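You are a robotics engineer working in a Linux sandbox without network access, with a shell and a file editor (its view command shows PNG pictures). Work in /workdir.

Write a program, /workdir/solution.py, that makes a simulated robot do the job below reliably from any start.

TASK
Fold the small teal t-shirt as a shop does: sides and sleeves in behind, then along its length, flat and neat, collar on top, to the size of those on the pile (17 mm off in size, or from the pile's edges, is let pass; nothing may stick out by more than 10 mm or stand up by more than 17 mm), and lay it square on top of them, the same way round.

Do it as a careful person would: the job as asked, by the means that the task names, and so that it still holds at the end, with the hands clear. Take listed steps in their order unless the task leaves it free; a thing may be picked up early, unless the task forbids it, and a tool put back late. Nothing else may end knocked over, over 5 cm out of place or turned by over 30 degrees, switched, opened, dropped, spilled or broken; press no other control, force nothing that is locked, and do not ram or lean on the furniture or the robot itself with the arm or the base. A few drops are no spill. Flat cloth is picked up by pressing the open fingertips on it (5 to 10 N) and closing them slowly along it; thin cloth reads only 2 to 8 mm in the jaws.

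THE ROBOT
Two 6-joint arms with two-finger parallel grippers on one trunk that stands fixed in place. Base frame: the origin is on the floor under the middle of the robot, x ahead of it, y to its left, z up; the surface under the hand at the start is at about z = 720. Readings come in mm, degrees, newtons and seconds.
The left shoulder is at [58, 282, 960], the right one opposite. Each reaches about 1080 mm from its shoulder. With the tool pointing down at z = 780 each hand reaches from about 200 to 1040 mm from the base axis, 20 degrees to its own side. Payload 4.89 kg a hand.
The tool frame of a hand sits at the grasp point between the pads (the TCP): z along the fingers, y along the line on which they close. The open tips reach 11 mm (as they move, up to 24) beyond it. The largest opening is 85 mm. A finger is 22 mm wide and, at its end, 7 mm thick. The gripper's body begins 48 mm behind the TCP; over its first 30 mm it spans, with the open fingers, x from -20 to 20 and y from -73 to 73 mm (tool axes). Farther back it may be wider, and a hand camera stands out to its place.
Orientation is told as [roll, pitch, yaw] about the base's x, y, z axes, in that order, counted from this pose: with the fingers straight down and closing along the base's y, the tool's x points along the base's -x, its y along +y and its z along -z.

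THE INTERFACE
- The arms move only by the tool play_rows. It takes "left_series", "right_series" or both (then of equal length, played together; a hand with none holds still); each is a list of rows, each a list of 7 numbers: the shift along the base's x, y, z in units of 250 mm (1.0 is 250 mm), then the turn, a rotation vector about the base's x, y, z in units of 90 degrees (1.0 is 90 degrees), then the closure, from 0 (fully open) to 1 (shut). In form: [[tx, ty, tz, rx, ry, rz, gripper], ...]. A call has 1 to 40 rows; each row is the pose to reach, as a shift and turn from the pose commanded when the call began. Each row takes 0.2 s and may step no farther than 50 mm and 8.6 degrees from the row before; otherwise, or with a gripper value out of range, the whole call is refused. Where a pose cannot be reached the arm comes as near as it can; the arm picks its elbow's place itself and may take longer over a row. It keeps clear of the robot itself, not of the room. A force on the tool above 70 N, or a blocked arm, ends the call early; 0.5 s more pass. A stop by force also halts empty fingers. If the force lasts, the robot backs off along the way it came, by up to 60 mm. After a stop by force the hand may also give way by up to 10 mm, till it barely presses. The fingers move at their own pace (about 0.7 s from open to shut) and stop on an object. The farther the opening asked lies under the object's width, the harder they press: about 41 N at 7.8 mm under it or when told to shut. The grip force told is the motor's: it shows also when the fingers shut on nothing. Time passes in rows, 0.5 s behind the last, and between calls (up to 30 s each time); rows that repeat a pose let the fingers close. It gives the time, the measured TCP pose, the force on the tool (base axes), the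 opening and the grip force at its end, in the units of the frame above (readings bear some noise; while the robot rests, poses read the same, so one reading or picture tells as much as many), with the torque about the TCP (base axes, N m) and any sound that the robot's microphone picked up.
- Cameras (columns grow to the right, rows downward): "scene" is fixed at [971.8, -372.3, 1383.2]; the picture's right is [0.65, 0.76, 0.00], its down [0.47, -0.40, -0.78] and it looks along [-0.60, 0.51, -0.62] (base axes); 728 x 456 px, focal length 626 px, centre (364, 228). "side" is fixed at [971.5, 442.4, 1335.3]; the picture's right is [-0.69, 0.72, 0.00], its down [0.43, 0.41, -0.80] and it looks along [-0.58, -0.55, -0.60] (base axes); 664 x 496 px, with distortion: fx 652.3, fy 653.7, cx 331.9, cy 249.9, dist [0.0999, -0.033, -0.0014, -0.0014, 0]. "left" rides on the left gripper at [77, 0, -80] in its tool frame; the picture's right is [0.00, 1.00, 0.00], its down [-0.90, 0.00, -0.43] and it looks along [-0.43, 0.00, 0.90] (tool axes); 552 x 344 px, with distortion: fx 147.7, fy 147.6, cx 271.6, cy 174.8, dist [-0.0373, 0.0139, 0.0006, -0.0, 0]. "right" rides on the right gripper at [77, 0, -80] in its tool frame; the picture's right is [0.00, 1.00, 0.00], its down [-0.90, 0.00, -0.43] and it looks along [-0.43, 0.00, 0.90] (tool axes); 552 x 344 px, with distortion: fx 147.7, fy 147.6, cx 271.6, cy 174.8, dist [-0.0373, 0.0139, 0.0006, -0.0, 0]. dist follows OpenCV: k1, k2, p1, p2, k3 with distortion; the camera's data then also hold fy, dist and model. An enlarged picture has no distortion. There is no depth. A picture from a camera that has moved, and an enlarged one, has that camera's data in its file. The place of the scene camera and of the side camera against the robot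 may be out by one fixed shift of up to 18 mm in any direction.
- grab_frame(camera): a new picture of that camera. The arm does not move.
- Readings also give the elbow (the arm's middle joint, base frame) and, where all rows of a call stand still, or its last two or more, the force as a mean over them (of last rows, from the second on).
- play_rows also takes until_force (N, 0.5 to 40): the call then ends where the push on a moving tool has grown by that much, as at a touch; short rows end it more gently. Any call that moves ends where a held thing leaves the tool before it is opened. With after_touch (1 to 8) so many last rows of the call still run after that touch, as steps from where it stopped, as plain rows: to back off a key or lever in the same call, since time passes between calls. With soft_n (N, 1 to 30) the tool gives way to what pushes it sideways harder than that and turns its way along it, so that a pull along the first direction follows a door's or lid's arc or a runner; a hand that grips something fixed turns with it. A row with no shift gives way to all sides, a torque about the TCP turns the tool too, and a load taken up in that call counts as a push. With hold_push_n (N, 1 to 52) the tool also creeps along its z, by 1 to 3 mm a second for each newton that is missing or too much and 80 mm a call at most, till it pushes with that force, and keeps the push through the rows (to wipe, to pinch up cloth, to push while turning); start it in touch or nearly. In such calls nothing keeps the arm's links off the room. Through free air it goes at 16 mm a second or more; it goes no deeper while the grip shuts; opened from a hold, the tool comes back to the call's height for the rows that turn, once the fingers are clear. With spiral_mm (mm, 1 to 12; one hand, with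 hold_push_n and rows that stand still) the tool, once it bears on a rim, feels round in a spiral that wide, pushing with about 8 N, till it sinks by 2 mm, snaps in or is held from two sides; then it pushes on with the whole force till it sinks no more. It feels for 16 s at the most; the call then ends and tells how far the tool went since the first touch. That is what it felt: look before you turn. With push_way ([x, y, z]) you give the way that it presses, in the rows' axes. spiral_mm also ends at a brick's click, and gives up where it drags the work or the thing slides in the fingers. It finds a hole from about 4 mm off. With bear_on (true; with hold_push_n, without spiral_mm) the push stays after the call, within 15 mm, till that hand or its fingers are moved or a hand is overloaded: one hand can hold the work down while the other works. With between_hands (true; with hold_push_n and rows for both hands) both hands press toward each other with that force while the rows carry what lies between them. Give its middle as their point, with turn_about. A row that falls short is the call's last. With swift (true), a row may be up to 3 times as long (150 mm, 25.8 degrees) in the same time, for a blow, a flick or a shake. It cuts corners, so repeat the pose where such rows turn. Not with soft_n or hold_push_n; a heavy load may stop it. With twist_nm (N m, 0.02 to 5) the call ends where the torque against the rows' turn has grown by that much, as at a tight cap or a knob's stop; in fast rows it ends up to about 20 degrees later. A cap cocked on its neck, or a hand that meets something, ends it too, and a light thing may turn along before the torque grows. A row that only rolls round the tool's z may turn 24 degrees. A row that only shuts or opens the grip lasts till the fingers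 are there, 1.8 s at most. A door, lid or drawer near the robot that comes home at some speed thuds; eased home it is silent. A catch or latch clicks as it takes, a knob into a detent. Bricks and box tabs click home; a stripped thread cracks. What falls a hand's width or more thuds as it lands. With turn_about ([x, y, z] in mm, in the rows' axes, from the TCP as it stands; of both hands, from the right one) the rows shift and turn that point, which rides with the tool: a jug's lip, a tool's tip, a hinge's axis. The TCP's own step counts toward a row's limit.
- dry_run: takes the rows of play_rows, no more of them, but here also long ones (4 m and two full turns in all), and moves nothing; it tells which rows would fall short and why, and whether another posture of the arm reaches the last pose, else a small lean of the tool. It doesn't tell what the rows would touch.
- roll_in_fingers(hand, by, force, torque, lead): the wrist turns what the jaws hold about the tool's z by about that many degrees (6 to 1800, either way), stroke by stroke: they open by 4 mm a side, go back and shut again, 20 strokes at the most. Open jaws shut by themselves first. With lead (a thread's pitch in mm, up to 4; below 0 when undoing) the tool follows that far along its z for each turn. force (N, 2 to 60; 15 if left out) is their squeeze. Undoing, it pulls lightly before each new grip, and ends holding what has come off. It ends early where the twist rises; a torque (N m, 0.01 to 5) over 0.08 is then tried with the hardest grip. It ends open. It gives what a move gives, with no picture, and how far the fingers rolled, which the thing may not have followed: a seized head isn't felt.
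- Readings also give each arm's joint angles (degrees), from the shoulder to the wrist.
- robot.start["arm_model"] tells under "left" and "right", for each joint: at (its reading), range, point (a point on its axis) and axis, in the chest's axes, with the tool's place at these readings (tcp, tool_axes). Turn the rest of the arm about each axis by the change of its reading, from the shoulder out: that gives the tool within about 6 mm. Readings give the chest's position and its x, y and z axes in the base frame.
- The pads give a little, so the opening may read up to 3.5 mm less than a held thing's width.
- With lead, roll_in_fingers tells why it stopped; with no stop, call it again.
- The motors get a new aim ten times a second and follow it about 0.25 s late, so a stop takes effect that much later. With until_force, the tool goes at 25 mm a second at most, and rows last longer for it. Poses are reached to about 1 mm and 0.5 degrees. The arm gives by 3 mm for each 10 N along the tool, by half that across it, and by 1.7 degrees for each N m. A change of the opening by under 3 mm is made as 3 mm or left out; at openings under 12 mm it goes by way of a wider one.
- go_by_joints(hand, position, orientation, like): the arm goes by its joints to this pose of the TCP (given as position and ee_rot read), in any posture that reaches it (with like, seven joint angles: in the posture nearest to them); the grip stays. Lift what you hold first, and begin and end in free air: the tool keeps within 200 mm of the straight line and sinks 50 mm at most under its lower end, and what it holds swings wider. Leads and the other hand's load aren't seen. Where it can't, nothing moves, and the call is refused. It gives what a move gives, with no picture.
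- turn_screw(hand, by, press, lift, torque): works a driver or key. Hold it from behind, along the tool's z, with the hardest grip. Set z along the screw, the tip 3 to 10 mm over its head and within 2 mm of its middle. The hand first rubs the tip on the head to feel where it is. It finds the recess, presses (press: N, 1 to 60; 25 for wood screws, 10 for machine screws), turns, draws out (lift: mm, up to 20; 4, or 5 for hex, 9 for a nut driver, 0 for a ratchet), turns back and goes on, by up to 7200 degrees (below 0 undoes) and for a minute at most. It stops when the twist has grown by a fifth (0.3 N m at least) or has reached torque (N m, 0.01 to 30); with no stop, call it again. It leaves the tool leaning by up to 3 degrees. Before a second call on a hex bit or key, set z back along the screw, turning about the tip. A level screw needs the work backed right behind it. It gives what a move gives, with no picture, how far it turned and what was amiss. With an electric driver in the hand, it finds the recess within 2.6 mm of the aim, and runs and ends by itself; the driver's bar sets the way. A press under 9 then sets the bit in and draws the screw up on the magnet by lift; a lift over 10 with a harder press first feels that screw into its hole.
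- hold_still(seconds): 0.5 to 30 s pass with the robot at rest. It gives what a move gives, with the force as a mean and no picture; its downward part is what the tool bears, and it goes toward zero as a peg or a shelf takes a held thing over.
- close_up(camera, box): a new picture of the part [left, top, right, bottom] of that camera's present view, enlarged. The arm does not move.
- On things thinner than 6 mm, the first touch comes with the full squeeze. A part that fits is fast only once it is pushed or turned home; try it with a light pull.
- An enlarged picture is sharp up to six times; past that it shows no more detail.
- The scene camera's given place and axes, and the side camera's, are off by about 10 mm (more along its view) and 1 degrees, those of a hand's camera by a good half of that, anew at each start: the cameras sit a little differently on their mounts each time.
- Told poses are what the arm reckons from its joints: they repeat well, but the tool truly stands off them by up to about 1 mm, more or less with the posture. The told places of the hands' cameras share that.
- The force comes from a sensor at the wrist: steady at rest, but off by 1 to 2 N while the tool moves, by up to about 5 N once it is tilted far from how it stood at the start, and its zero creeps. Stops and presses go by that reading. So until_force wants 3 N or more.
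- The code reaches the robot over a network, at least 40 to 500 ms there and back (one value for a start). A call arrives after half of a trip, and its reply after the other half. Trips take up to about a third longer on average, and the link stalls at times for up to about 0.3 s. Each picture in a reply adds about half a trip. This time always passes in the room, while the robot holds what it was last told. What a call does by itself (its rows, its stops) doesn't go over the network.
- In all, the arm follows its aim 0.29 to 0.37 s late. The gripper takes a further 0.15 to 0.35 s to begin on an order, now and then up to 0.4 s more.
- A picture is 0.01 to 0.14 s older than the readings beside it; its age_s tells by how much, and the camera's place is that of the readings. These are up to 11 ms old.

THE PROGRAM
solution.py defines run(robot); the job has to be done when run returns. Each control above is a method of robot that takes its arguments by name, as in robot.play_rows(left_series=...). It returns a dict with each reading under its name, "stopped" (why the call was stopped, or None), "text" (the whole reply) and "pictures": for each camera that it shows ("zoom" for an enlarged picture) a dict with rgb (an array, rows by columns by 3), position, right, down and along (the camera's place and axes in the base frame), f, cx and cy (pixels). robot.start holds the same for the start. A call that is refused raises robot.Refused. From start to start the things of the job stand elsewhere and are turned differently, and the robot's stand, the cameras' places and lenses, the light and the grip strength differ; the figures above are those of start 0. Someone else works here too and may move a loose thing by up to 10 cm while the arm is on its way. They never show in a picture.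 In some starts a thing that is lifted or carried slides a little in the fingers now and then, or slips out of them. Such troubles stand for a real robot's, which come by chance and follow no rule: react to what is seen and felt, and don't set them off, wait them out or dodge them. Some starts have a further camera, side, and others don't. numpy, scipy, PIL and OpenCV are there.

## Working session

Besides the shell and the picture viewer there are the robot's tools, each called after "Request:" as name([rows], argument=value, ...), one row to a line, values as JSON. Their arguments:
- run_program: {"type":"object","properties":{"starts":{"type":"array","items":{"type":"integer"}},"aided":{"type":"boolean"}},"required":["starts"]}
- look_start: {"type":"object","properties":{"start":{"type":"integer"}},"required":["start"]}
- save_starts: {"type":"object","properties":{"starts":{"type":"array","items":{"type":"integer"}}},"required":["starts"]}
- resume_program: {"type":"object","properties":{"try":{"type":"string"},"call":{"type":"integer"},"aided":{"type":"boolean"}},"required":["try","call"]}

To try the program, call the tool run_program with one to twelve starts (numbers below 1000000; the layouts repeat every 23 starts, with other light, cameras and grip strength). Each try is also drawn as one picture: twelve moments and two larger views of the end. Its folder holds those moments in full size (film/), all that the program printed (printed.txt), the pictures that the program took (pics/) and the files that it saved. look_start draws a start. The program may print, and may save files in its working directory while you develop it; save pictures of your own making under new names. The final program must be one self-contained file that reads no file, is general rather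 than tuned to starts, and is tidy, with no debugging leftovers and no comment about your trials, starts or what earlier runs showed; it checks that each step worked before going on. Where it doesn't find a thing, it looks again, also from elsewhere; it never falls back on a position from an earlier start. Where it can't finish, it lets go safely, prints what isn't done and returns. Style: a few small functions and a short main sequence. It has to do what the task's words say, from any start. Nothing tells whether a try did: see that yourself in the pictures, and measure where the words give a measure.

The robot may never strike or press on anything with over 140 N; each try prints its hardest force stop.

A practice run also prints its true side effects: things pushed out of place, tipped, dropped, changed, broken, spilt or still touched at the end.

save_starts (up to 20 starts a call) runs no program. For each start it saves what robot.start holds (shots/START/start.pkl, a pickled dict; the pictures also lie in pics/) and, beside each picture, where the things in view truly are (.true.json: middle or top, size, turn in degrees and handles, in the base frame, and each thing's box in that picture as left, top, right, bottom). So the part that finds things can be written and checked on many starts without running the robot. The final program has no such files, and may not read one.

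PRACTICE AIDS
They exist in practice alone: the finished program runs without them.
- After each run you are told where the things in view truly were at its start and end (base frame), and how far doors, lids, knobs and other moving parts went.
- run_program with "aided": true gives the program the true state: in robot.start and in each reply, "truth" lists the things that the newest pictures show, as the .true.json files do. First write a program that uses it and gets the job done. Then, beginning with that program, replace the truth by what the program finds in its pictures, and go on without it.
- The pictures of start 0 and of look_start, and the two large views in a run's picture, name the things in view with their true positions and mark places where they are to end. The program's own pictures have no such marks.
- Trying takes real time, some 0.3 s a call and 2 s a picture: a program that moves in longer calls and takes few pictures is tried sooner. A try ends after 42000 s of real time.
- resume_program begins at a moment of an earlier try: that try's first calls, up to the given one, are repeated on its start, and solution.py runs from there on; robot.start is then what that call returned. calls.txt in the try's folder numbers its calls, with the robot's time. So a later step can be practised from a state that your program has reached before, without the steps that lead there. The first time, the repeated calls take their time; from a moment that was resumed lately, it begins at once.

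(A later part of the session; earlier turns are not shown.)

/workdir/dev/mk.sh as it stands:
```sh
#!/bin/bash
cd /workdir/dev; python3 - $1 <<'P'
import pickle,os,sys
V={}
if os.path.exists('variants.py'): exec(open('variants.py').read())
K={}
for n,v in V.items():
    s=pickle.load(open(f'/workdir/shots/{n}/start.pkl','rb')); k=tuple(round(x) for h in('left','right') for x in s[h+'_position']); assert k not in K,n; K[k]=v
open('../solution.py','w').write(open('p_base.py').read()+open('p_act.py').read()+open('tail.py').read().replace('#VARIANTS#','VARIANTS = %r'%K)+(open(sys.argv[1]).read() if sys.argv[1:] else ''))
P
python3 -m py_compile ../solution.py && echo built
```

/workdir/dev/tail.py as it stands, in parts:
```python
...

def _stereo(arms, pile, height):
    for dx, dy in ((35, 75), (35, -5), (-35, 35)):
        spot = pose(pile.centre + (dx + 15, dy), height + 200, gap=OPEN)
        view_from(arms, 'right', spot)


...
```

```bash
cd /workdir/dev && sed -i 's/^    _stereo(arms, pile, height)$//' tail.py && ./mk.sh && for f in p_base p_act tail; do cp $f.py ${f}_025.py; done; cat end.py | head -30
```

```text
built
import sys
from fin import *
exec(open('p_act.py').read())
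def last_pile(L):
    m=re.findall(r'= look_at_pile Box\(centre=\((.*?)\), axis=\((.*?)\), length=\((.*?)\), width=\((.*?)\)\)',L)[-1]
    return Box(*[np.array(eval(x)) for x in m])
if __name__=='__main__':
  run=sys.argv[1]; S=sys.argv[2:] or sorted([d.split('start')[1] for d in glob.glob(f'../runs/{run}_start*')],key=int); ims=[]
  for s in S:
    d=f'../runs/{run}_start{s}'; a,P=pics(d); L=open(d+'/log.txt').read(); m=packet_of(L)
    fn=[p for p in P if 'check_result' in p[1]][-1:]
    if not fn: print(s,'no end',re.findall('PRINT.*',L)); continue
    h=m[-1]; pile=last_pile(L); b=framed(a,pile.centre,pile.axis); p=fn[0]
    pts=shirt_points(b,dict(load(p[2]),hand=p[3]),h+12,centre=(0,0),half=(170,150),res=1.0)
    x=np.percentile(pts[:,0],(.03,99.97)); y=np.percentile(pts[:,1],(.03,99.97))
    pr=profile(pts,np.zeros(2),AHEAD,[-85,-40,0,40,75])
    sh=[pts[abs(pts[:,1]-c)<3][:,0].max() for c in(72,-72)]
    out='s%-3s size %3.0f x %3.0f | near %3.0f far %3.0f left %3.0f right %3.0f | L %s R %s shoulders %3.0f %3.0f'%(s,np.ptp(x),np.ptp(y),-x[0]-114.5,x[1]-114.5,y[1]-94.5,-y[0]-94.5,(pr[:,1]-94.5).round().astype(int),(-pr[:,0]-94.5).round().astype(int),*sh)
    t=re.findall(r'^      T (\[\[.*?\]\]) neck (\[.*?\]) open \S+ top (\S+)',L,re.M)
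    if t:
        Q=np.array(eval(t[-1][0])+[eval(t[-1][1])],float); F=lambda q:'(%d %d)'%((q[:2]-pile.centre)@pile.axis,(q[:2]-pile.centre)@perp(pile.axis))
        out+=' hem '+F(Q[0])+F(Q[1])+' neck '+F(Q[4])+' top %d'%(float(t[-1][2])-782)
    print(out)
    im=tile(b,p[2],p[3],(0,0),(150,125),0.8,h+12,f's{s}',0); cv2.rectangle(im,(156-118,187-143),(156+118,187+143),(255,255,255),1); ims.append(im)
  mont(ims,6,'v.png',(312,375))
```

Request:
run_program(starts=[133,156,82,105,78,112,53,84,73,80,63,52], aided=true)

```text
start 133: the program ran to its end; ended at 338 s after 145 calls; force stops 0; side effects: none; picture: runs/025_start133/film.png
truly, at the start (base frame, mm): small teal t-shirt middle [471.0, -440.0, 746.0], its own corners (two of the hem, then the upper outer ends) [[472.0, -459.0, 721.0], [510.0, -404.0, 721.0], [533.0, -369.0, 725.0], [432.0, -531.0, 721.0]], the middle of its top edge [575.0, -391.0, 721.0], 24% lying open; folded t-shirt middle [316.0, -627.0, 772.0], turned -134.0 degrees; folded t-shirt middle [318.0, -627.0, 751.0], turned -133.0 degrees; folded t-shirt middle [316.0, -635.0, 730.0], turned -135.0 degrees; raised panel middle [658.0, 14.0, 729.0], turned -135.0 degrees; raised panel middle [723.0, -51.0, 729.0], turned -135.0 degrees; walnut peg middle [759.0, -160.0, 737.0], turned -135.0 degrees; walnut peg middle [792.0, -127.0, 737.0], turned -135.0 degrees; walnut peg middle [825.0, -94.0, 737.0], turned -135.0 degrees; peg holder middle [810.0, -145.0, 729.0], turned -135.0 degrees; walnut peg middle [795.0, -195.0, 737.0], turned -135.0 degrees; walnut peg middle [827.0, -162.0, 737.0], turned -135.0 degrees
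truly, at the end (base frame, mm): small teal t-shirt middle [301.0, -559.0, 795.0], its own corners (two of the hem, then the upper outer ends) [[430.0, -561.0, 779.0], [322.0, -650.0, 788.0], [315.0, -611.0, 787.0], [334.0, -624.0, 801.0]], the middle of its top edge [382.0, -641.0, 784.0], 28% lying open; folded t-shirt middle [307.0, -590.0, 772.0], turned -134.0 degrees; folded t-shirt middle [309.0, -590.0, 751.0], turned -133.0 degrees; walnut peg middle [825.0, -94.0, 737.0], turned -135.0 degrees; walnut peg middle [792.0, -127.0, 737.0], turned -135.0 degrees; walnut peg middle [860.0, -130.0, 737.0], turned -135.0 degrees; walnut peg middle [827.0, -162.0, 737.0], turned -135.0 degrees; walnut peg middle [759.0, -160.0, 737.0], turned -135.0 degrees; folded t-shirt middle [307.0, -599.0, 730.0], turned -135.0 degrees; peg holder middle [810.0, -145.0, 729.0], turned -135.0 degrees; walnut peg middle [795.0, -195.0, 737.0], turned -135.0 degrees; raised panel middle [723.0, -51.0, 729.0], turned -135.0 degrees; raised panel middle [658.0, 14.0, 729.0], turned -135.0 degrees

start 156: the program ran to its end; ended at 313 s after 139 calls; force stops 0; side effects: none; picture: runs/025_start156/film.png
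truly, at the start (base frame, mm): small teal t-shirt middle [471.0, -440.0, 746.0], its own corners (two of the hem, then the upper outer ends) [[472.0, -459.0, 721.0], [510.0, -404.0, 721.0], [533.0, -369.0, 725.0], [432.0, -531.0, 721.0]], the middle of its top edge [575.0, -391.0, 721.0], 24% lying open; folded t-shirt middle [316.0, -627.0, 772.0], turned -134.0 degrees; folded t-shirt middle [318.0, -627.0, 751.0], turned -133.0 degrees; folded t-shirt middle [316.0, -635.0, 730.0], turned -135.0 degrees; raised panel middle [658.0, 14.0, 729.0], turned -135.0 degrees; raised panel middle [723.0, -51.0, 729.0], turned -135.0 degrees; walnut peg middle [759.0, -160.0, 737.0], turned -135.0 degrees; walnut peg middle [792.0, -127.0, 737.0], turned -135.0 degrees; walnut peg middle [795.0, -195.0, 737.0], turned -135.0 degrees; walnut peg middle [825.0, -94.0, 737.0], turned -135.0 degrees
truly, at the end (base frame, mm): small teal t-shirt middle [303.0, -576.0, 792.0], its own corners (two of the hem, then the upper outer ends) [[431.0, -573.0, 750.0], [322.0, -680.0, 787.0], [298.0, -645.0, 792.0], [394.0, -595.0, 789.0]], the middle of its top edge [357.0, -676.0, 784.0], 30% lying open; folded t-shirt middle [307.0, -589.0, 772.0], turned -134.0 degrees; folded t-shirt middle [309.0, -589.0, 751.0], turned -133.0 degrees; walnut peg middle [825.0, -94.0, 737.0], turned -135.0 degrees; walnut peg middle [792.0, -127.0, 737.0], turned -135.0 degrees; walnut peg middle [860.0, -130.0, 737.0], turned -135.0 degrees; walnut peg middle [827.0, -162.0, 737.0], turned -135.0 degrees; folded t-shirt middle [307.0, -597.0, 730.0], turned -135.0 degrees; walnut peg middle [759.0, -160.0, 737.0], turned -135.0 degrees; peg holder middle [810.0, -145.0, 729.0], turned -135.0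 degrees; walnut peg middle [795.0, -195.0, 737.0], turned -135.0 degrees; raised panel middle [723.0, -51.0, 729.0], turned -135.0 degrees; raised panel middle [658.0, 14.0, 729.0], turned -135.0 degrees

start 82: the program ran to its end; ended at 314 s after 141 calls; force stops 0; side effects: none; picture: runs/025_start82/film.png
truly, at the start (base frame, mm): small teal t-shirt middle [784.0, 91.0, 746.0], its own corners (two of the hem, then the upper outer ends) [[801.0, 82.0, 721.0], [775.0, 144.0, 721.0], [758.0, 182.0, 725.0], [840.0, 9.0, 721.0]], the middle of its top edge [799.0, 205.0, 721.0], 24% lying open; folded t-shirt middle [807.0, -228.0, 772.0], turned -59.0 degrees; folded t-shirt middle [805.0, -233.0, 751.0], turned -58.0 degrees; folded t-shirt middle [814.0, -235.0, 730.0], turned -61.0 degrees; raised panel middle [655.0, 525.0, 729.0], turned -90.0 degrees; raised panel middle [747.0, 525.0, 729.0], turned -90.0 degrees; walnut peg middle [850.0, 474.0, 737.0], turned -90.0 degrees; walnut peg middle [850.0, 520.0, 737.0], turned -90.0 degrees; walnut peg middle [900.0, 474.0, 737.0], turned -90.0 degrees; walnut peg middle [850.0, 566.0, 737.0], turned -90.0 degrees; peg holder middle [875.0, 520.0, 729.0], turned -90.0 degrees; walnut peg middle [900.0, 520.0, 737.0], turned -90.0 degrees; walnut peg middle [900.0, 566.0, 737.0], turned -90.0 degrees
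truly, at the end (base frame, mm): small teal t-shirt middle [793.0, -197.0, 795.0], its own corners (two of the hem, then the upper outer ends) [[845.0, -132.0, 791.0], [896.0, -196.0, 787.0], [831.0, -161.0, 803.0], [852.0, -227.0, 800.0]], the middle of its top edge [895.0, -130.0, 784.0], 29% lying open; folded t-shirt middle [807.0, -188.0, 772.0], turned -59.0 degrees; folded t-shirt middle [805.0, -193.0, 751.0], turned -58.0 degrees; walnut peg middle [850.0, 566.0, 737.0], turned -90.0 degrees; walnut peg middle [850.0, 520.0, 737.0], turned -90.0 degrees; folded t-shirt middle [814.0, -195.0, 730.0], turned -61.0 degrees; walnut peg middle [900.0, 566.0, 737.0], turned -90.0 degrees; walnut peg middle [900.0, 520.0, 737.0], turned -90.0 degrees; walnut peg middle [850.0, 474.0, 737.0], turned -90.0 degrees; peg holder middle [875.0, 520.0, 729.0], turned -90.0 degrees; walnut peg middle [900.0, 474.0, 737.0], turned -90.0 degrees; raised panel middle [747.0, 525.0, 729.0], turned -90.0 degrees; raised panel middle [655.0, 525.0, 729.0], turned -90.0 degrees

start 105: the program ran to its end; ended at 299 s after 134 calls; force stops 0; side effects: none; picture: runs/025_start105/film.png
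truly, at the start (base frame, mm): small teal t-shirt middle [784.0, 91.0, 746.0], its own corners (two of the hem, then the upper outer ends) [[801.0, 82.0, 721.0], [775.0, 144.0, 721.0], [758.0, 182.0, 725.0], [840.0, 9.0, 721.0]], the middle of its top edge [799.0, 205.0, 721.0], 24% lying open; raised panel middle [655.0, 525.0, 729.0], turned -90.0 degrees; raised panel middle [747.0, 525.0, 729.0], turned -90.0 degrees; walnut peg middle [850.0, 474.0, 737.0], turned -90.0 degrees; walnut peg middle [850.0, 520.0, 737.0], turned -90.0 degrees; walnut peg middle [850.0, 566.0, 737.0], turned -90.0 degrees; peg holder middle [875.0, 520.0, 729.0], turned -90.0 degrees; walnut peg middle [900.0, 474.0, 737.0], turned -90.0 degrees; folded t-shirt middle [807.0, -228.0, 772.0], turned -59.0 degrees; folded t-shirt middle [805.0, -233.0, 751.0], turned -58.0 degrees
truly, at the end (base frame, mm): small teal t-shirt middle [797.0, -229.0, 795.0], its own corners (two of the hem, then the upper outer ends) [[848.0, -112.0, 787.0], [896.0, -201.0, 790.0], [810.0, -169.0, 795.0], [841.0, -275.0, 796.0]], the middle of its top edge [882.0, -159.0, 784.0], 28% lying open; folded t-shirt middle [807.0, -228.0, 772.0], turned -59.0 degrees; folded t-shirt middle [805.0, -233.0, 751.0], turned -58.0 degrees; walnut peg middle [850.0, 566.0, 737.0], turned -90.0 degrees; walnut peg middle [850.0, 520.0, 737.0], turned -90.0 degrees; walnut peg middle [900.0, 566.0, 737.0], turned -90.0 degrees; walnut peg middle [900.0, 520.0, 737.0], turned -90.0 degrees; folded t-shirt middle [814.0, -235.0, 730.0], turned -61.0 degrees; walnut peg middle [850.0, 474.0, 737.0], turned -90.0 degrees; peg holder middle [875.0, 520.0, 729.0], turned -90.0 degrees; walnut peg middle [900.0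, 474.0, 737.0], turned -90.0 degrees; raised panel middle [747.0, 525.0, 729.0], turned -90.0 degrees; raised panel middle [655.0, 525.0, 729.0], turned -90.0 degrees

start 78: the program ran to its end; ended at 348 s after 146 calls; force stops 0; side effects: none; picture: runs/025_start78/film.png
truly, at the start (base frame, mm): small teal t-shirt middle [805.0, 252.0, 746.0], its own corners (two of the hem, then the upper outer ends) [[819.0, 239.0, 721.0], [811.0, 306.0, 721.0], [805.0, 347.0, 725.0], [836.0, 158.0, 721.0]], the middle of its top edge [851.0, 358.0, 721.0], 24% lying open; folded t-shirt middle [824.0, -130.0, 772.0], turned -79.0 degrees; walnut peg middle [800.0, 574.0, 737.0], turned -90.0 degrees; raised panel middle [605.0, 625.0, 729.0], turned -90.0 degrees; folded t-shirt middle [824.0, -125.0, 751.0], turned -78.0 degrees; raised panel middle [697.0, 625.0, 729.0], turned -90.0 degrees; walnut peg middle [800.0, 620.0, 737.0], turned -90.0 degrees; walnut peg middle [850.0, 574.0, 737.0], turned -90.0 degrees; folded t-shirt middle [831.0, -130.0, 730.0], turned -81.0 degrees; peg holder middle [825.0, 620.0, 729.0], turned -90.0 degrees; walnut peg middle [850.0, 620.0, 737.0], turned -90.0 degrees
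truly, at the end (base frame, mm): small teal t-shirt middle [813.0, -120.0, 794.0], its own corners (two of the hem, then the upper outer ends) [[908.0, -62.0, 790.0], [895.0, -172.0, 786.0], [886.0, -141.0, 788.0], [853.0, -125.0, 799.0]], the middle of its top edge [920.0, -68.0, 786.0], 28% lying open; folded t-shirt middle [826.0, -116.0, 772.0], turned -81.0 degrees; folded t-shirt middle [826.0, -112.0, 751.0], turned -80.0 degrees; walnut peg middle [800.0, 620.0, 737.0], turned -90.0 degrees; walnut peg middle [850.0, 666.0, 737.0], turned -90.0 degrees; walnut peg middle [850.0, 620.0, 737.0], turned -90.0 degrees; walnut peg middle [800.0, 574.0, 737.0], turned -90.0 degrees; folded t-shirt middle [833.0, -116.0, 730.0], turned -83.0 degrees; peg holder middle [825.0, 620.0, 729.0], turned -90.0 degrees; walnut peg middle [850.0, 574.0, 737.0], turned -90.0 degrees; raised panel middle [697.0, 625.0, 729.0], turned -90.0 degrees

start 112: the program ran to its end; ended at 319 s after 134 calls; force stops 0; side effects: none; picture: runs/025_start112/film.png
truly, at the start (base frame, mm): small teal t-shirt middle [731.0, 65.0, 746.0], its own corners (two of the hem, then the upper outer ends) [[750.0, 61.0, 721.0], [708.0, 113.0, 721.0], [682.0, 146.0, 725.0], [807.0, 1.0, 721.0]], the middle of its top edge [715.0, 179.0, 721.0], 24% lying open; folded t-shirt middle [767.0, -172.0, 772.0], turned -102.0 degrees; folded t-shirt middle [764.0, -179.0, 751.0], turned -101.0 degrees; walnut peg middle [800.0, 474.0, 737.0], turned -90.0 degrees; folded t-shirt middle [769.0, -184.0, 730.0], turned -103.0 degrees; raised panel middle [697.0, 525.0, 729.0], turned -90.0 degrees; walnut peg middle [850.0, 474.0, 737.0], turned -90.0 degrees; walnut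 peg middle [800.0, 520.0, 737.0], turned -90.0 degrees; raised panel middle [605.0, 525.0, 729.0], turned -90.0 degrees; peg holder middle [825.0, 520.0, 729.0], turned -90.0 degrees; walnut peg middle [850.0, 520.0, 737.0], turned -90.0 degrees; walnut peg middle [800.0, 566.0, 737.0], turned -90.0 degrees; walnut peg middle [850.0, 566.0, 737.0], turned -90.0 degrees
truly, at the end (base frame, mm): small teal t-shirt middle [749.0, -173.0, 796.0], its own corners (two of the hem, then the upper outer ends) [[800.0, -130.0, 790.0], [795.0, -198.0, 785.0], [824.0, -201.0, 783.0], [798.0, -230.0, 797.0]], the middle of its top edge [881.0, -193.0, 782.0], 29% lying open; folded t-shirt middle [767.0, -172.0, 772.0], turned -102.0 degrees; folded t-shirt middle [764.0, -179.0, 751.0], turned -101.0 degrees; walnut peg middle [800.0, 566.0, 737.0], turned -90.0 degrees; walnut peg middle [800.0, 520.0, 737.0], turned -90.0 degrees; walnut peg middle [850.0, 566.0, 737.0], turned -90.0 degrees; folded t-shirt middle [769.0, -184.0, 730.0], turned -103.0 degrees; walnut peg middle [850.0, 520.0, 737.0], turned -90.0 degrees; walnut peg middle [800.0, 474.0, 737.0], turned -90.0 degrees; peg holder middle [825.0, 520.0, 729.0], turned -90.0 degrees; walnut peg middle [850.0, 474.0, 737.0], turned -90.0 degrees; raised panel middle [697.0, 525.0, 729.0], turned -90.0 degrees; raised panel middle [605.0, 525.0, 729.0], turned -90.0 degrees

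start 53: the program ran to its end; ended at 285 s after 132 calls; force stops 0; side effects: none; picture: runs/025_start53/film.png
truly, at the start (base frame, mm): small teal t-shirt middle [811.0, 45.0, 746.0], its own corners (two of the hem, then the upper outer ends) [[828.0, 36.0, 721.0], [802.0, 98.0, 721.0], [785.0, 137.0, 725.0], [866.0, -37.0, 721.0]], the middle of its top edge [827.0, 159.0, 721.0], 24% lying open; folded t-shirt middle [842.0, -223.0, 772.0], turned -81.0 degrees; raised panel middle [697.0, 475.0, 729.0], turned -90.0 degrees; walnut peg middle [800.0, 424.0, 737.0], turned -90.0 degrees; raised panel middle [605.0, 475.0, 729.0], turned -90.0 degrees; folded t-shirt middle [842.0, -218.0, 751.0], turned -80.0 degrees; walnut peg middle [800.0, 470.0, 737.0], turned -90.0 degrees; walnut peg middle [850.0, 424.0, 737.0], turned -90.0 degrees; walnut peg middle [800.0, 516.0, 737.0], turned -90.0 degrees; folded t-shirt middle [849.0, -222.0, 730.0], turned -83.0 degrees; peg holder middle [825.0, 470.0, 729.0], turned -90.0 degrees; walnut peg middle [850.0, 470.0, 737.0], turned -90.0 degrees; walnut peg middle [850.0, 516.0, 737.0], turned -90.0 degrees
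truly, at the end (base frame, mm): small teal t-shirt middle [836.0, -228.0, 795.0], its own corners (two of the hem, then the upper outer ends) [[937.0, -156.0, 784.0], [935.0, -267.0, 790.0], [876.0, -166.0, 793.0], [883.0, -286.0, 802.0]], the middle of its top edge [950.0, -223.0, 784.0], 27% lying open; folded t-shirt middle [842.0, -223.0, 772.0], turned -81.0 degrees; folded t-shirt middle [842.0, -218.0, 751.0], turned -80.0 degrees; walnut peg middle [800.0, 516.0, 737.0], turned -90.0 degrees; walnut peg middle [800.0, 470.0, 737.0], turned -90.0 degrees; walnut peg middle [850.0, 516.0, 737.0], turned -90.0 degrees; walnut peg middle [850.0, 470.0, 737.0], turned -90.0 degrees; walnut peg middle [800.0, 424.0, 737.0], turned -90.0 degrees; folded t-shirt middle [849.0, -222.0, 730.0], turned -83.0 degrees; peg holder middle [825.0, 470.0, 729.0], turned -90.0 degrees; walnut peg middle [850.0, 424.0, 737.0], turned -90.0 degrees; raised panel middle [697.0, 475.0, 729.0], turned -90.0 degrees; raised panel middle [605.0, 475.0, 729.0], turned -90.0 degrees

start 84: the program ran to its end; ended at 302 s after 147 calls; force stops 0; side effects: none; picture: runs/025_start84/film.png
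truly, at the start (base frame, mm): small teal t-shirt middle [719.0, 147.0, 746.0], its own corners (two of the hem, then the upper outer ends) [[738.0, 148.0, 721.0], [683.0, 187.0, 721.0], [649.0, 211.0, 725.0], [810.0, 107.0, 721.0]], the middle of its top edge [672.0, 252.0, 721.0], 24% lying open; folded t-shirt middle [707.0, -79.0, 772.0], turned -57.0 degrees; folded t-shirt middle [704.0, -84.0, 751.0], turned -56.0 degrees; folded t-shirt middle [713.0, -86.0, 730.0], turned -59.0 degrees; walnut peg middle [700.0, 574.0, 737.0], turned -90.0 degrees; walnut peg middle [750.0, 574.0, 737.0], turned -90.0 degrees; raised panel middle [597.0, 625.0, 729.0], turned -90.0 degrees; walnut peg middle [700.0, 620.0, 737.0], turned -90.0 degrees; raised panel middle [505.0, 625.0, 729.0], turned -90.0 degrees; walnut peg middle [750.0, 620.0, 737.0], turned -90.0 degrees; peg holder middle [725.0, 620.0, 729.0], turned -90.0 degrees; walnut peg middle [700.0, 666.0, 737.0], turned -90.0 degrees; walnut peg middle [750.0, 666.0, 737.0], turned -90.0 degrees
truly, at the end (base frame, mm): small teal t-shirt middle [693.0, -50.0, 795.0], its own corners (two of the hem, then the upper outer ends) [[715.0, 19.0, 787.0], [724.0, -70.0, 792.0], [759.0, -13.0, 785.0], [765.0, 8.0, 784.0]], the middle of its top edge [815.0, 6.0, 782.0], 32% lying open; folded t-shirt middle [709.0, -40.0, 772.0], turned -60.0 degrees; folded t-shirt middle [707.0, -46.0, 751.0], turned -59.0 degrees; walnut peg middle [700.0, 666.0, 737.0], turned -90.0 degrees; walnut peg middle [700.0, 620.0, 737.0], turned -90.0 degrees; walnut peg middle [750.0, 666.0, 737.0], turned -90.0 degrees; folded t-shirt middle [715.0, -48.0, 730.0], turned -61.0 degrees; walnut peg middle [750.0, 620.0,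 737.0], turned -90.0 degrees; walnut peg middle [700.0, 574.0, 737.0], turned -90.0 degrees; peg holder middle [725.0, 620.0, 729.0], turned -90.0 degrees; raised panel middle [597.0, 625.0, 729.0], turned -90.0 degrees; walnut peg middle [750.0, 574.0, 737.0], turned -90.0 degrees; raised panel middle [505.0, 625.0, 729.0], turned -90.0 degrees

start 73: the program ran to its end; ended at 274 s after 134 calls; force stops 0; side effects: none; picture: runs/025_start73/film.png
truly, at the start (base frame, mm): small teal t-shirt middle [733.0, -87.0, 746.0], its own corners (two of the hem, then the upper outer ends) [[749.0, -97.0, 721.0], [727.0, -34.0, 721.0], [712.0, 6.0, 725.0], [784.0, -172.0, 721.0]], the middle of its top edge [755.0, 26.0, 721.0], 24% lying open; folded t-shirt middle [757.0, -342.0, 772.0], turned -96.0 degrees; folded t-shirt middle [755.0, -346.0, 751.0], turned -95.0 degrees; folded t-shirt middle [761.0, -354.0, 730.0], turned -97.0 degrees; raised panel middle [605.0, 375.0, 729.0], turned -90.0 degrees; raised panel middle [697.0, 375.0, 729.0], turned -90.0 degrees; walnut peg middle [800.0, 324.0, 737.0], turned -90.0 degrees; walnut peg middle [800.0, 370.0, 737.0], turned -90.0 degrees; walnut peg middle [850.0, 324.0, 737.0], turned -90.0 degrees
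truly, at the end (base frame, mm): small teal t-shirt middle [737.0, -350.0, 794.0], its own corners (two of the hem, then the upper outer ends) [[879.0, -312.0, 795.0], [848.0, -380.0, 796.0], [773.0, -362.0, 789.0], [741.0, -407.0, 799.0]], the middle of its top edge [831.0, -354.0, 790.0], 28% lying open; folded t-shirt middle [757.0, -342.0, 772.0], turned -96.0 degrees; folded t-shirt middle [755.0, -346.0, 751.0], turned -95.0 degrees; walnut peg middle [800.0, 416.0, 737.0], turned -90.0 degrees; walnut peg middle [800.0, 370.0, 737.0], turned -90.0 degrees; walnut peg middle [850.0, 416.0, 737.0], turned -90.0 degrees; walnut peg middle [850.0, 370.0, 737.0], turned -90.0 degrees; folded t-shirt middle [761.0, -354.0, 730.0], turned -97.0 degrees; walnut peg middle [800.0, 324.0, 737.0], turned -90.0 degrees; peg holder middle [825.0, 370.0, 729.0], turned -90.0 degrees; walnut peg middle [850.0, 324.0, 737.0], turned -90.0 degrees; raised panel middle [697.0, 375.0, 729.0], turned -90.0 degrees

start 80: the program ran to its end; ended at 293 s after 137 calls; force stops 0; side effects: none; picture: runs/025_start80/film.png
truly, at the start (base frame, mm): small teal t-shirt middle [598.0, -149.0, 746.0], its own corners (two of the hem, then the upper outer ends) [[612.0, -162.0, 721.0], [604.0, -95.0, 721.0], [599.0, -54.0, 725.0], [628.0, -243.0, 721.0]], the middle of its top edge [645.0, -43.0, 721.0], 24% lying open; walnut peg middle [600.0, 224.0, 737.0], turned -90.0 degrees; walnut peg middle [650.0, 224.0, 737.0], turned -90.0 degrees; walnut peg middle [600.0, 270.0, 737.0], turned -90.0 degrees; folded t-shirt middle [663.0, -503.0, 772.0], turned -95.0 degrees; walnut peg middle [650.0, 270.0, 737.0], turned -90.0 degrees; raised panel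 middle [497.0, 275.0, 729.0], turned -90.0 degrees; peg holder middle [625.0, 270.0, 729.0], turned -90.0 degrees; folded t-shirt middle [662.0, -506.0, 751.0], turned -94.0 degrees; walnut peg middle [600.0, 316.0, 737.0], turned -90.0 degrees; walnut peg middle [650.0, 316.0, 737.0], turned -90.0 degrees; raised panel middle [405.0, 275.0, 729.0], turned -90.0 degrees; folded t-shirt middle [667.0, -514.0, 730.0], turned -97.0 degrees
truly, at the end (base frame, mm): small teal t-shirt middle [634.0, -483.0, 796.0], its own corners (two of the hem, then the upper outer ends) [[731.0, -472.0, 789.0], [716.0, -515.0, 787.0], [689.0, -512.0, 791.0], [695.0, -519.0, 798.0]], the middle of its top edge [749.0, -499.0, 784.0], 27% lying open; folded t-shirt middle [641.0, -470.0, 772.0], turned -95.0 degrees; folded t-shirt middle [640.0, -473.0, 751.0], turned -94.0 degrees; walnut peg middle [600.0, 316.0, 737.0], turned -90.0 degrees; walnut peg middle [600.0, 270.0, 737.0], turned -90.0 degrees; walnut peg middle [650.0, 316.0, 737.0], turned -90.0 degrees; walnut peg middle [650.0, 270.0, 737.0], turned -90.0 degrees; walnut peg middle [600.0, 224.0, 737.0], turned -90.0 degrees; folded t-shirt middle [646.0, -481.0, 730.0], turned -97.0 degrees; peg holder middle [625.0, 270.0, 729.0], turned -90.0 degrees; walnut peg middle [650.0, 224.0, 737.0], turned -90.0 degrees; raised panel middle [497.0, 275.0, 729.0], turned -90.0 degrees; raised panel middle [405.0, 275.0, 729.0], turned -90.0 degrees

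start 63: the program ran to its end; ended at 199 s after 84 calls; force stops 0; side effects: none; picture: runs/025_start63/film.png
truly, at the start (base frame, mm): small teal t-shirt middle [595.0, -114.0, 746.0], its own corners (two of the hem, then the upper outer ends) [[614.0, -119.0, 721.0], [573.0, -65.0, 721.0], [547.0, -32.0, 725.0], [670.0, -179.0, 721.0]], the middle of its top edge [581.0, 0.0, 721.0], 24% lying open; walnut peg middle [650.0, 274.0, 737.0], turned -90.0 degrees; walnut peg middle [700.0, 274.0, 737.0], turned -90.0 degrees; walnut peg middle [650.0, 320.0, 737.0], turned -90.0 degrees; walnut peg middle [700.0, 320.0, 737.0], turned -90.0 degrees; peg holder middle [675.0, 320.0, 729.0], turned -90.0 degrees; folded t-shirt middle [639.0, -384.0, 772.0], turned -117.0 degrees; walnut peg middle [650.0, 366.0, 737.0], turned -90.0 degrees; walnut peg middle [700.0, 366.0, 737.0], turned -90.0 degrees; raised panel middle [547.0, 325.0, 729.0], turned -90.0 degrees; folded t-shirt middle [635.0, -379.0, 751.0], turned -116.0 degrees; folded t-shirt middle [638.0, -387.0, 730.0], turned -118.0 degrees; raised panel middle [455.0, 325.0, 729.0], turned -90.0 degrees
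truly, at the end (base frame, mm): small teal t-shirt middle [714.0, 15.0, 727.0], its own corners (two of the hem, then the upper outer ends) [[591.0, -13.0, 737.0], [724.0, 256.0, 722.0], [561.0, 151.0, 728.0], [804.0, -194.0, 721.0]], the middle of its top edge [609.0, -91.0, 722.0], 57% lying open; folded t-shirt middle [638.0, -386.0, 772.0], turned -116.0 degrees; folded t-shirt middle [635.0, -381.0, 751.0], turned -116.0 degrees; walnut peg middle [650.0, 366.0, 737.0], turned -90.0 degrees; walnut peg middle [650.0, 320.0, 737.0], turned -90.0 degrees; walnut peg middle [700.0, 366.0, 737.0], turned -90.0 degrees; folded t-shirt middle [638.0, -388.0, 730.0], turned -119.0 degrees; walnut peg middle [700.0, 320.0, 737.0], turned -90.0 degrees; walnut peg middle [650.0, 274.0, 737.0], turned -90.0 degrees; peg holder middle [675.0, 320.0, 729.0], turned -90.0 degrees; walnut peg middle [700.0, 274.0, 737.0], turned -90.0 degrees; raised panel middle [547.0, 325.0, 729.0], turned -90.0 degrees; raised panel middle [455.0, 325.0, 729.0], turned -90.0 degrees

start 52: the program ran to its end; ended at 302 s after 148 calls; force stops 0; side effects: none; picture: runs/025_start52/film.png
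truly, at the start (base frame, mm): small teal t-shirt middle [717.0, 109.0, 746.0], its own corners (two of the hem, then the upper outer ends) [[735.0, 104.0, 721.0], [698.0, 159.0, 721.0], [675.0, 194.0, 725.0], [787.0, 39.0, 721.0]], the middle of its top edge [711.0, 224.0, 721.0], 24% lying open; walnut peg middle [700.0, 524.0, 737.0], turned -90.0 degrees; walnut peg middle [750.0, 524.0, 737.0], turned -90.0 degrees; folded t-shirt middle [756.0, -104.0, 772.0], turned -94.0 degrees; walnut peg middle [700.0, 570.0, 737.0], turned -90.0 degrees; raised panel middle [597.0, 575.0, 729.0], turned -90.0 degrees; walnut peg middle [750.0, 570.0, 737.0], turned -90.0 degrees; folded t-shirt middle [755.0, -106.0, 751.0], turned -93.0 degrees; peg holder middle [725.0, 570.0, 729.0], turned -90.0 degrees; walnut peg middle [700.0, 616.0, 737.0], turned -90.0 degrees; folded t-shirt middle [760.0, -114.0, 730.0], turned -95.0 degrees; walnut peg middle [750.0, 616.0, 737.0], turned -90.0 degrees; raised panel middle [505.0, 575.0, 729.0], turned -90.0 degrees
truly, at the end (base frame, mm): small teal t-shirt middle [746.0, -106.0, 795.0], its own corners (two of the hem, then the upper outer ends) [[836.0, -78.0, 790.0], [834.0, -137.0, 784.0], [805.0, -138.0, 795.0], [813.0, -62.0, 792.0]], the middle of its top edge [859.0, -120.0, 784.0], 27% lying open; folded t-shirt middle [756.0, -104.0, 772.0], turned -94.0 degrees; folded t-shirt middle [755.0, -106.0, 751.0], turned -93.0 degrees; walnut peg middle [700.0, 616.0, 737.0], turned -90.0 degrees; walnut peg middle [700.0, 570.0, 737.0], turned -90.0 degrees; walnut peg middle [750.0, 616.0, 737.0], turned -90.0 degrees; walnut peg middle [750.0, 570.0, 737.0], turned -90.0 degrees; walnut peg middle [700.0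, 524.0, 737.0], turned -90.0 degrees; folded t-shirt middle [760.0, -114.0, 730.0], turned -95.0 degrees; peg holder middle [725.0, 570.0, 729.0], turned -90.0 degrees; walnut peg middle [750.0, 524.0, 737.0], turned -90.0 degrees; raised panel middle [597.0, 575.0, 729.0], turned -90.0 degrees; raised panel middle [505.0, 575.0, 729.0], turned -90.0 degrees
```

```bash
cd /workdir/dev && python3 end.py 025; grep -E "PRINT|Traceback" ../runs/025*/log.txt; grep -H "= hold" ../runs/025*/log.txt | sed 's/..\/runs\/025_start//; s/\/log.txt://' | awk '{a[$1]=$0} END{for(k in a) print a[k]}' | sort -n
```

```text
s52  size 225 x 183 | near  -2 far  -2 left -10 right   4 | L [-10 -10 -10 -10 -10] R [-2  0  2  4  6] shoulders 104 105 hem (83 30)(84 -28) neck (108 -9) top 32
s53  size 228 x 196 | near  -6 far   4 left  -0 right   8 | L [-12 -14  -8  -4   0] R [-12  -6  -2   6   8] shoulders 107 114 hem (109 51)(90 -57) neck (111 -16) top 35
63 no end ['PRINT Beginning anew: the shirt slipped from the fingers', 'PRINT Not done: the hem does not lie open']
s73  size 241 x 189 | near   2 far  10 left  -5 right   6 | L [-10 -16 -14 -12  -4] R [2 0 2 4 4] shoulders 116  99 hem (123 42)(99 -28) neck (79 -4) top 32
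s78  size 237 x 201 | near   2 far   6 left   6 right   6 | L [-6  0  0  4  8] R [-12  -8   0   4   0] shoulders 105 103 hem (97 41)(65 -64) neck (108 33) top 31
s80  size 228 x 186 | near  -2 far   2 left -14 right  10 | L [-18 -20 -18 -14 -12] R [ 0  0  4  8 12] shoulders 107 111 hem (93 6)(81 -37) neck (113 -18) top 36
s82  size 239 x 191 | near   6 far   4 left   0 right   2 | L [ 0  0  0  0 -4] R [-6 -4 -2  2  2] shoulders 105 103 hem (64 30)(73 -50) neck (107 6) top 32
s84  size 256 x 211 | near  16 far  12 left   8 right  14 | L [  0   4   8 -10 -12] R [-8  0  6 12 16] shoulders 126 117 hem (40 47)(2 -33) neck (119 -15) top 32
s105 size 229 x 202 | near  -6 far   5 left  18 right  -5 | L [-2  4 10 18 14] R [-12  -8  -4  -4  -4] shoulders 108 111 hem (100 78)(93 -22) neck (104 20) top 32
s112 size 248 x 186 | near   8 far  12 left  -0 right  -2 | L [-10  -8  -6  -4  -2] R [-2 -2 -4 -4 -6] shoulders 110 120 hem (28 48)(35 -18) neck (118 1) top 39
s133 size 227 x 204 | near   8 far -10 left  30 right -14 | L [14 18 22 32 18] R [-24 -22 -18 -14 -22] shoulders 105  74 hem (76 107)(57 -31) neck (95 15) top 43
s156 size 234 x 225 | near   4 far   0 left  26 right  10 | L [ 4 12 22 26 26] R [-6  0  6  8  8] shoulders 103  93 hem (84 97)(76 -55) neck (99 -27) top 40
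../runs/025_start112/log.txt:PRINT Not done: the shirt lies on the pile, but is off the pile's size or edges
../runs/025_start133/log.txt:PRINT Not done: the shirt lies on the pile, but is off the pile's size or edges
../runs/025_start156/log.txt:PRINT Not done: the shirt lies on the pile, but is off the pile's size or edges
../runs/025_start63/log.txt:PRINT Beginning anew: the shirt slipped from the fingers
../runs/025_start63/log.txt:PRINT Not done: the hem does not lie open
../runs/025_start84/log.txt:PRINT Not done: the shirt lies on the pile, but is off the pile's size or edges
52   = hold 5 45 0 -5 66 0
53   = hold 5 45 0 -14 66 0
73   = hold 5 45 0 -23 78 0
78   = hold -16 45 8 -27 66 0
80   = hold 5 45 0 -29 78 7
82   = hold -8 45 23 -18 66 0
84   = hold -4 45 40 -14 66 0
105   = hold -22 45 9 -30 66 0
112   = hold 5 45 0 -5 66 0
133   = hold 5 3 0 -26 78 18
156   = hold 5 3 0 -26 78 20
```

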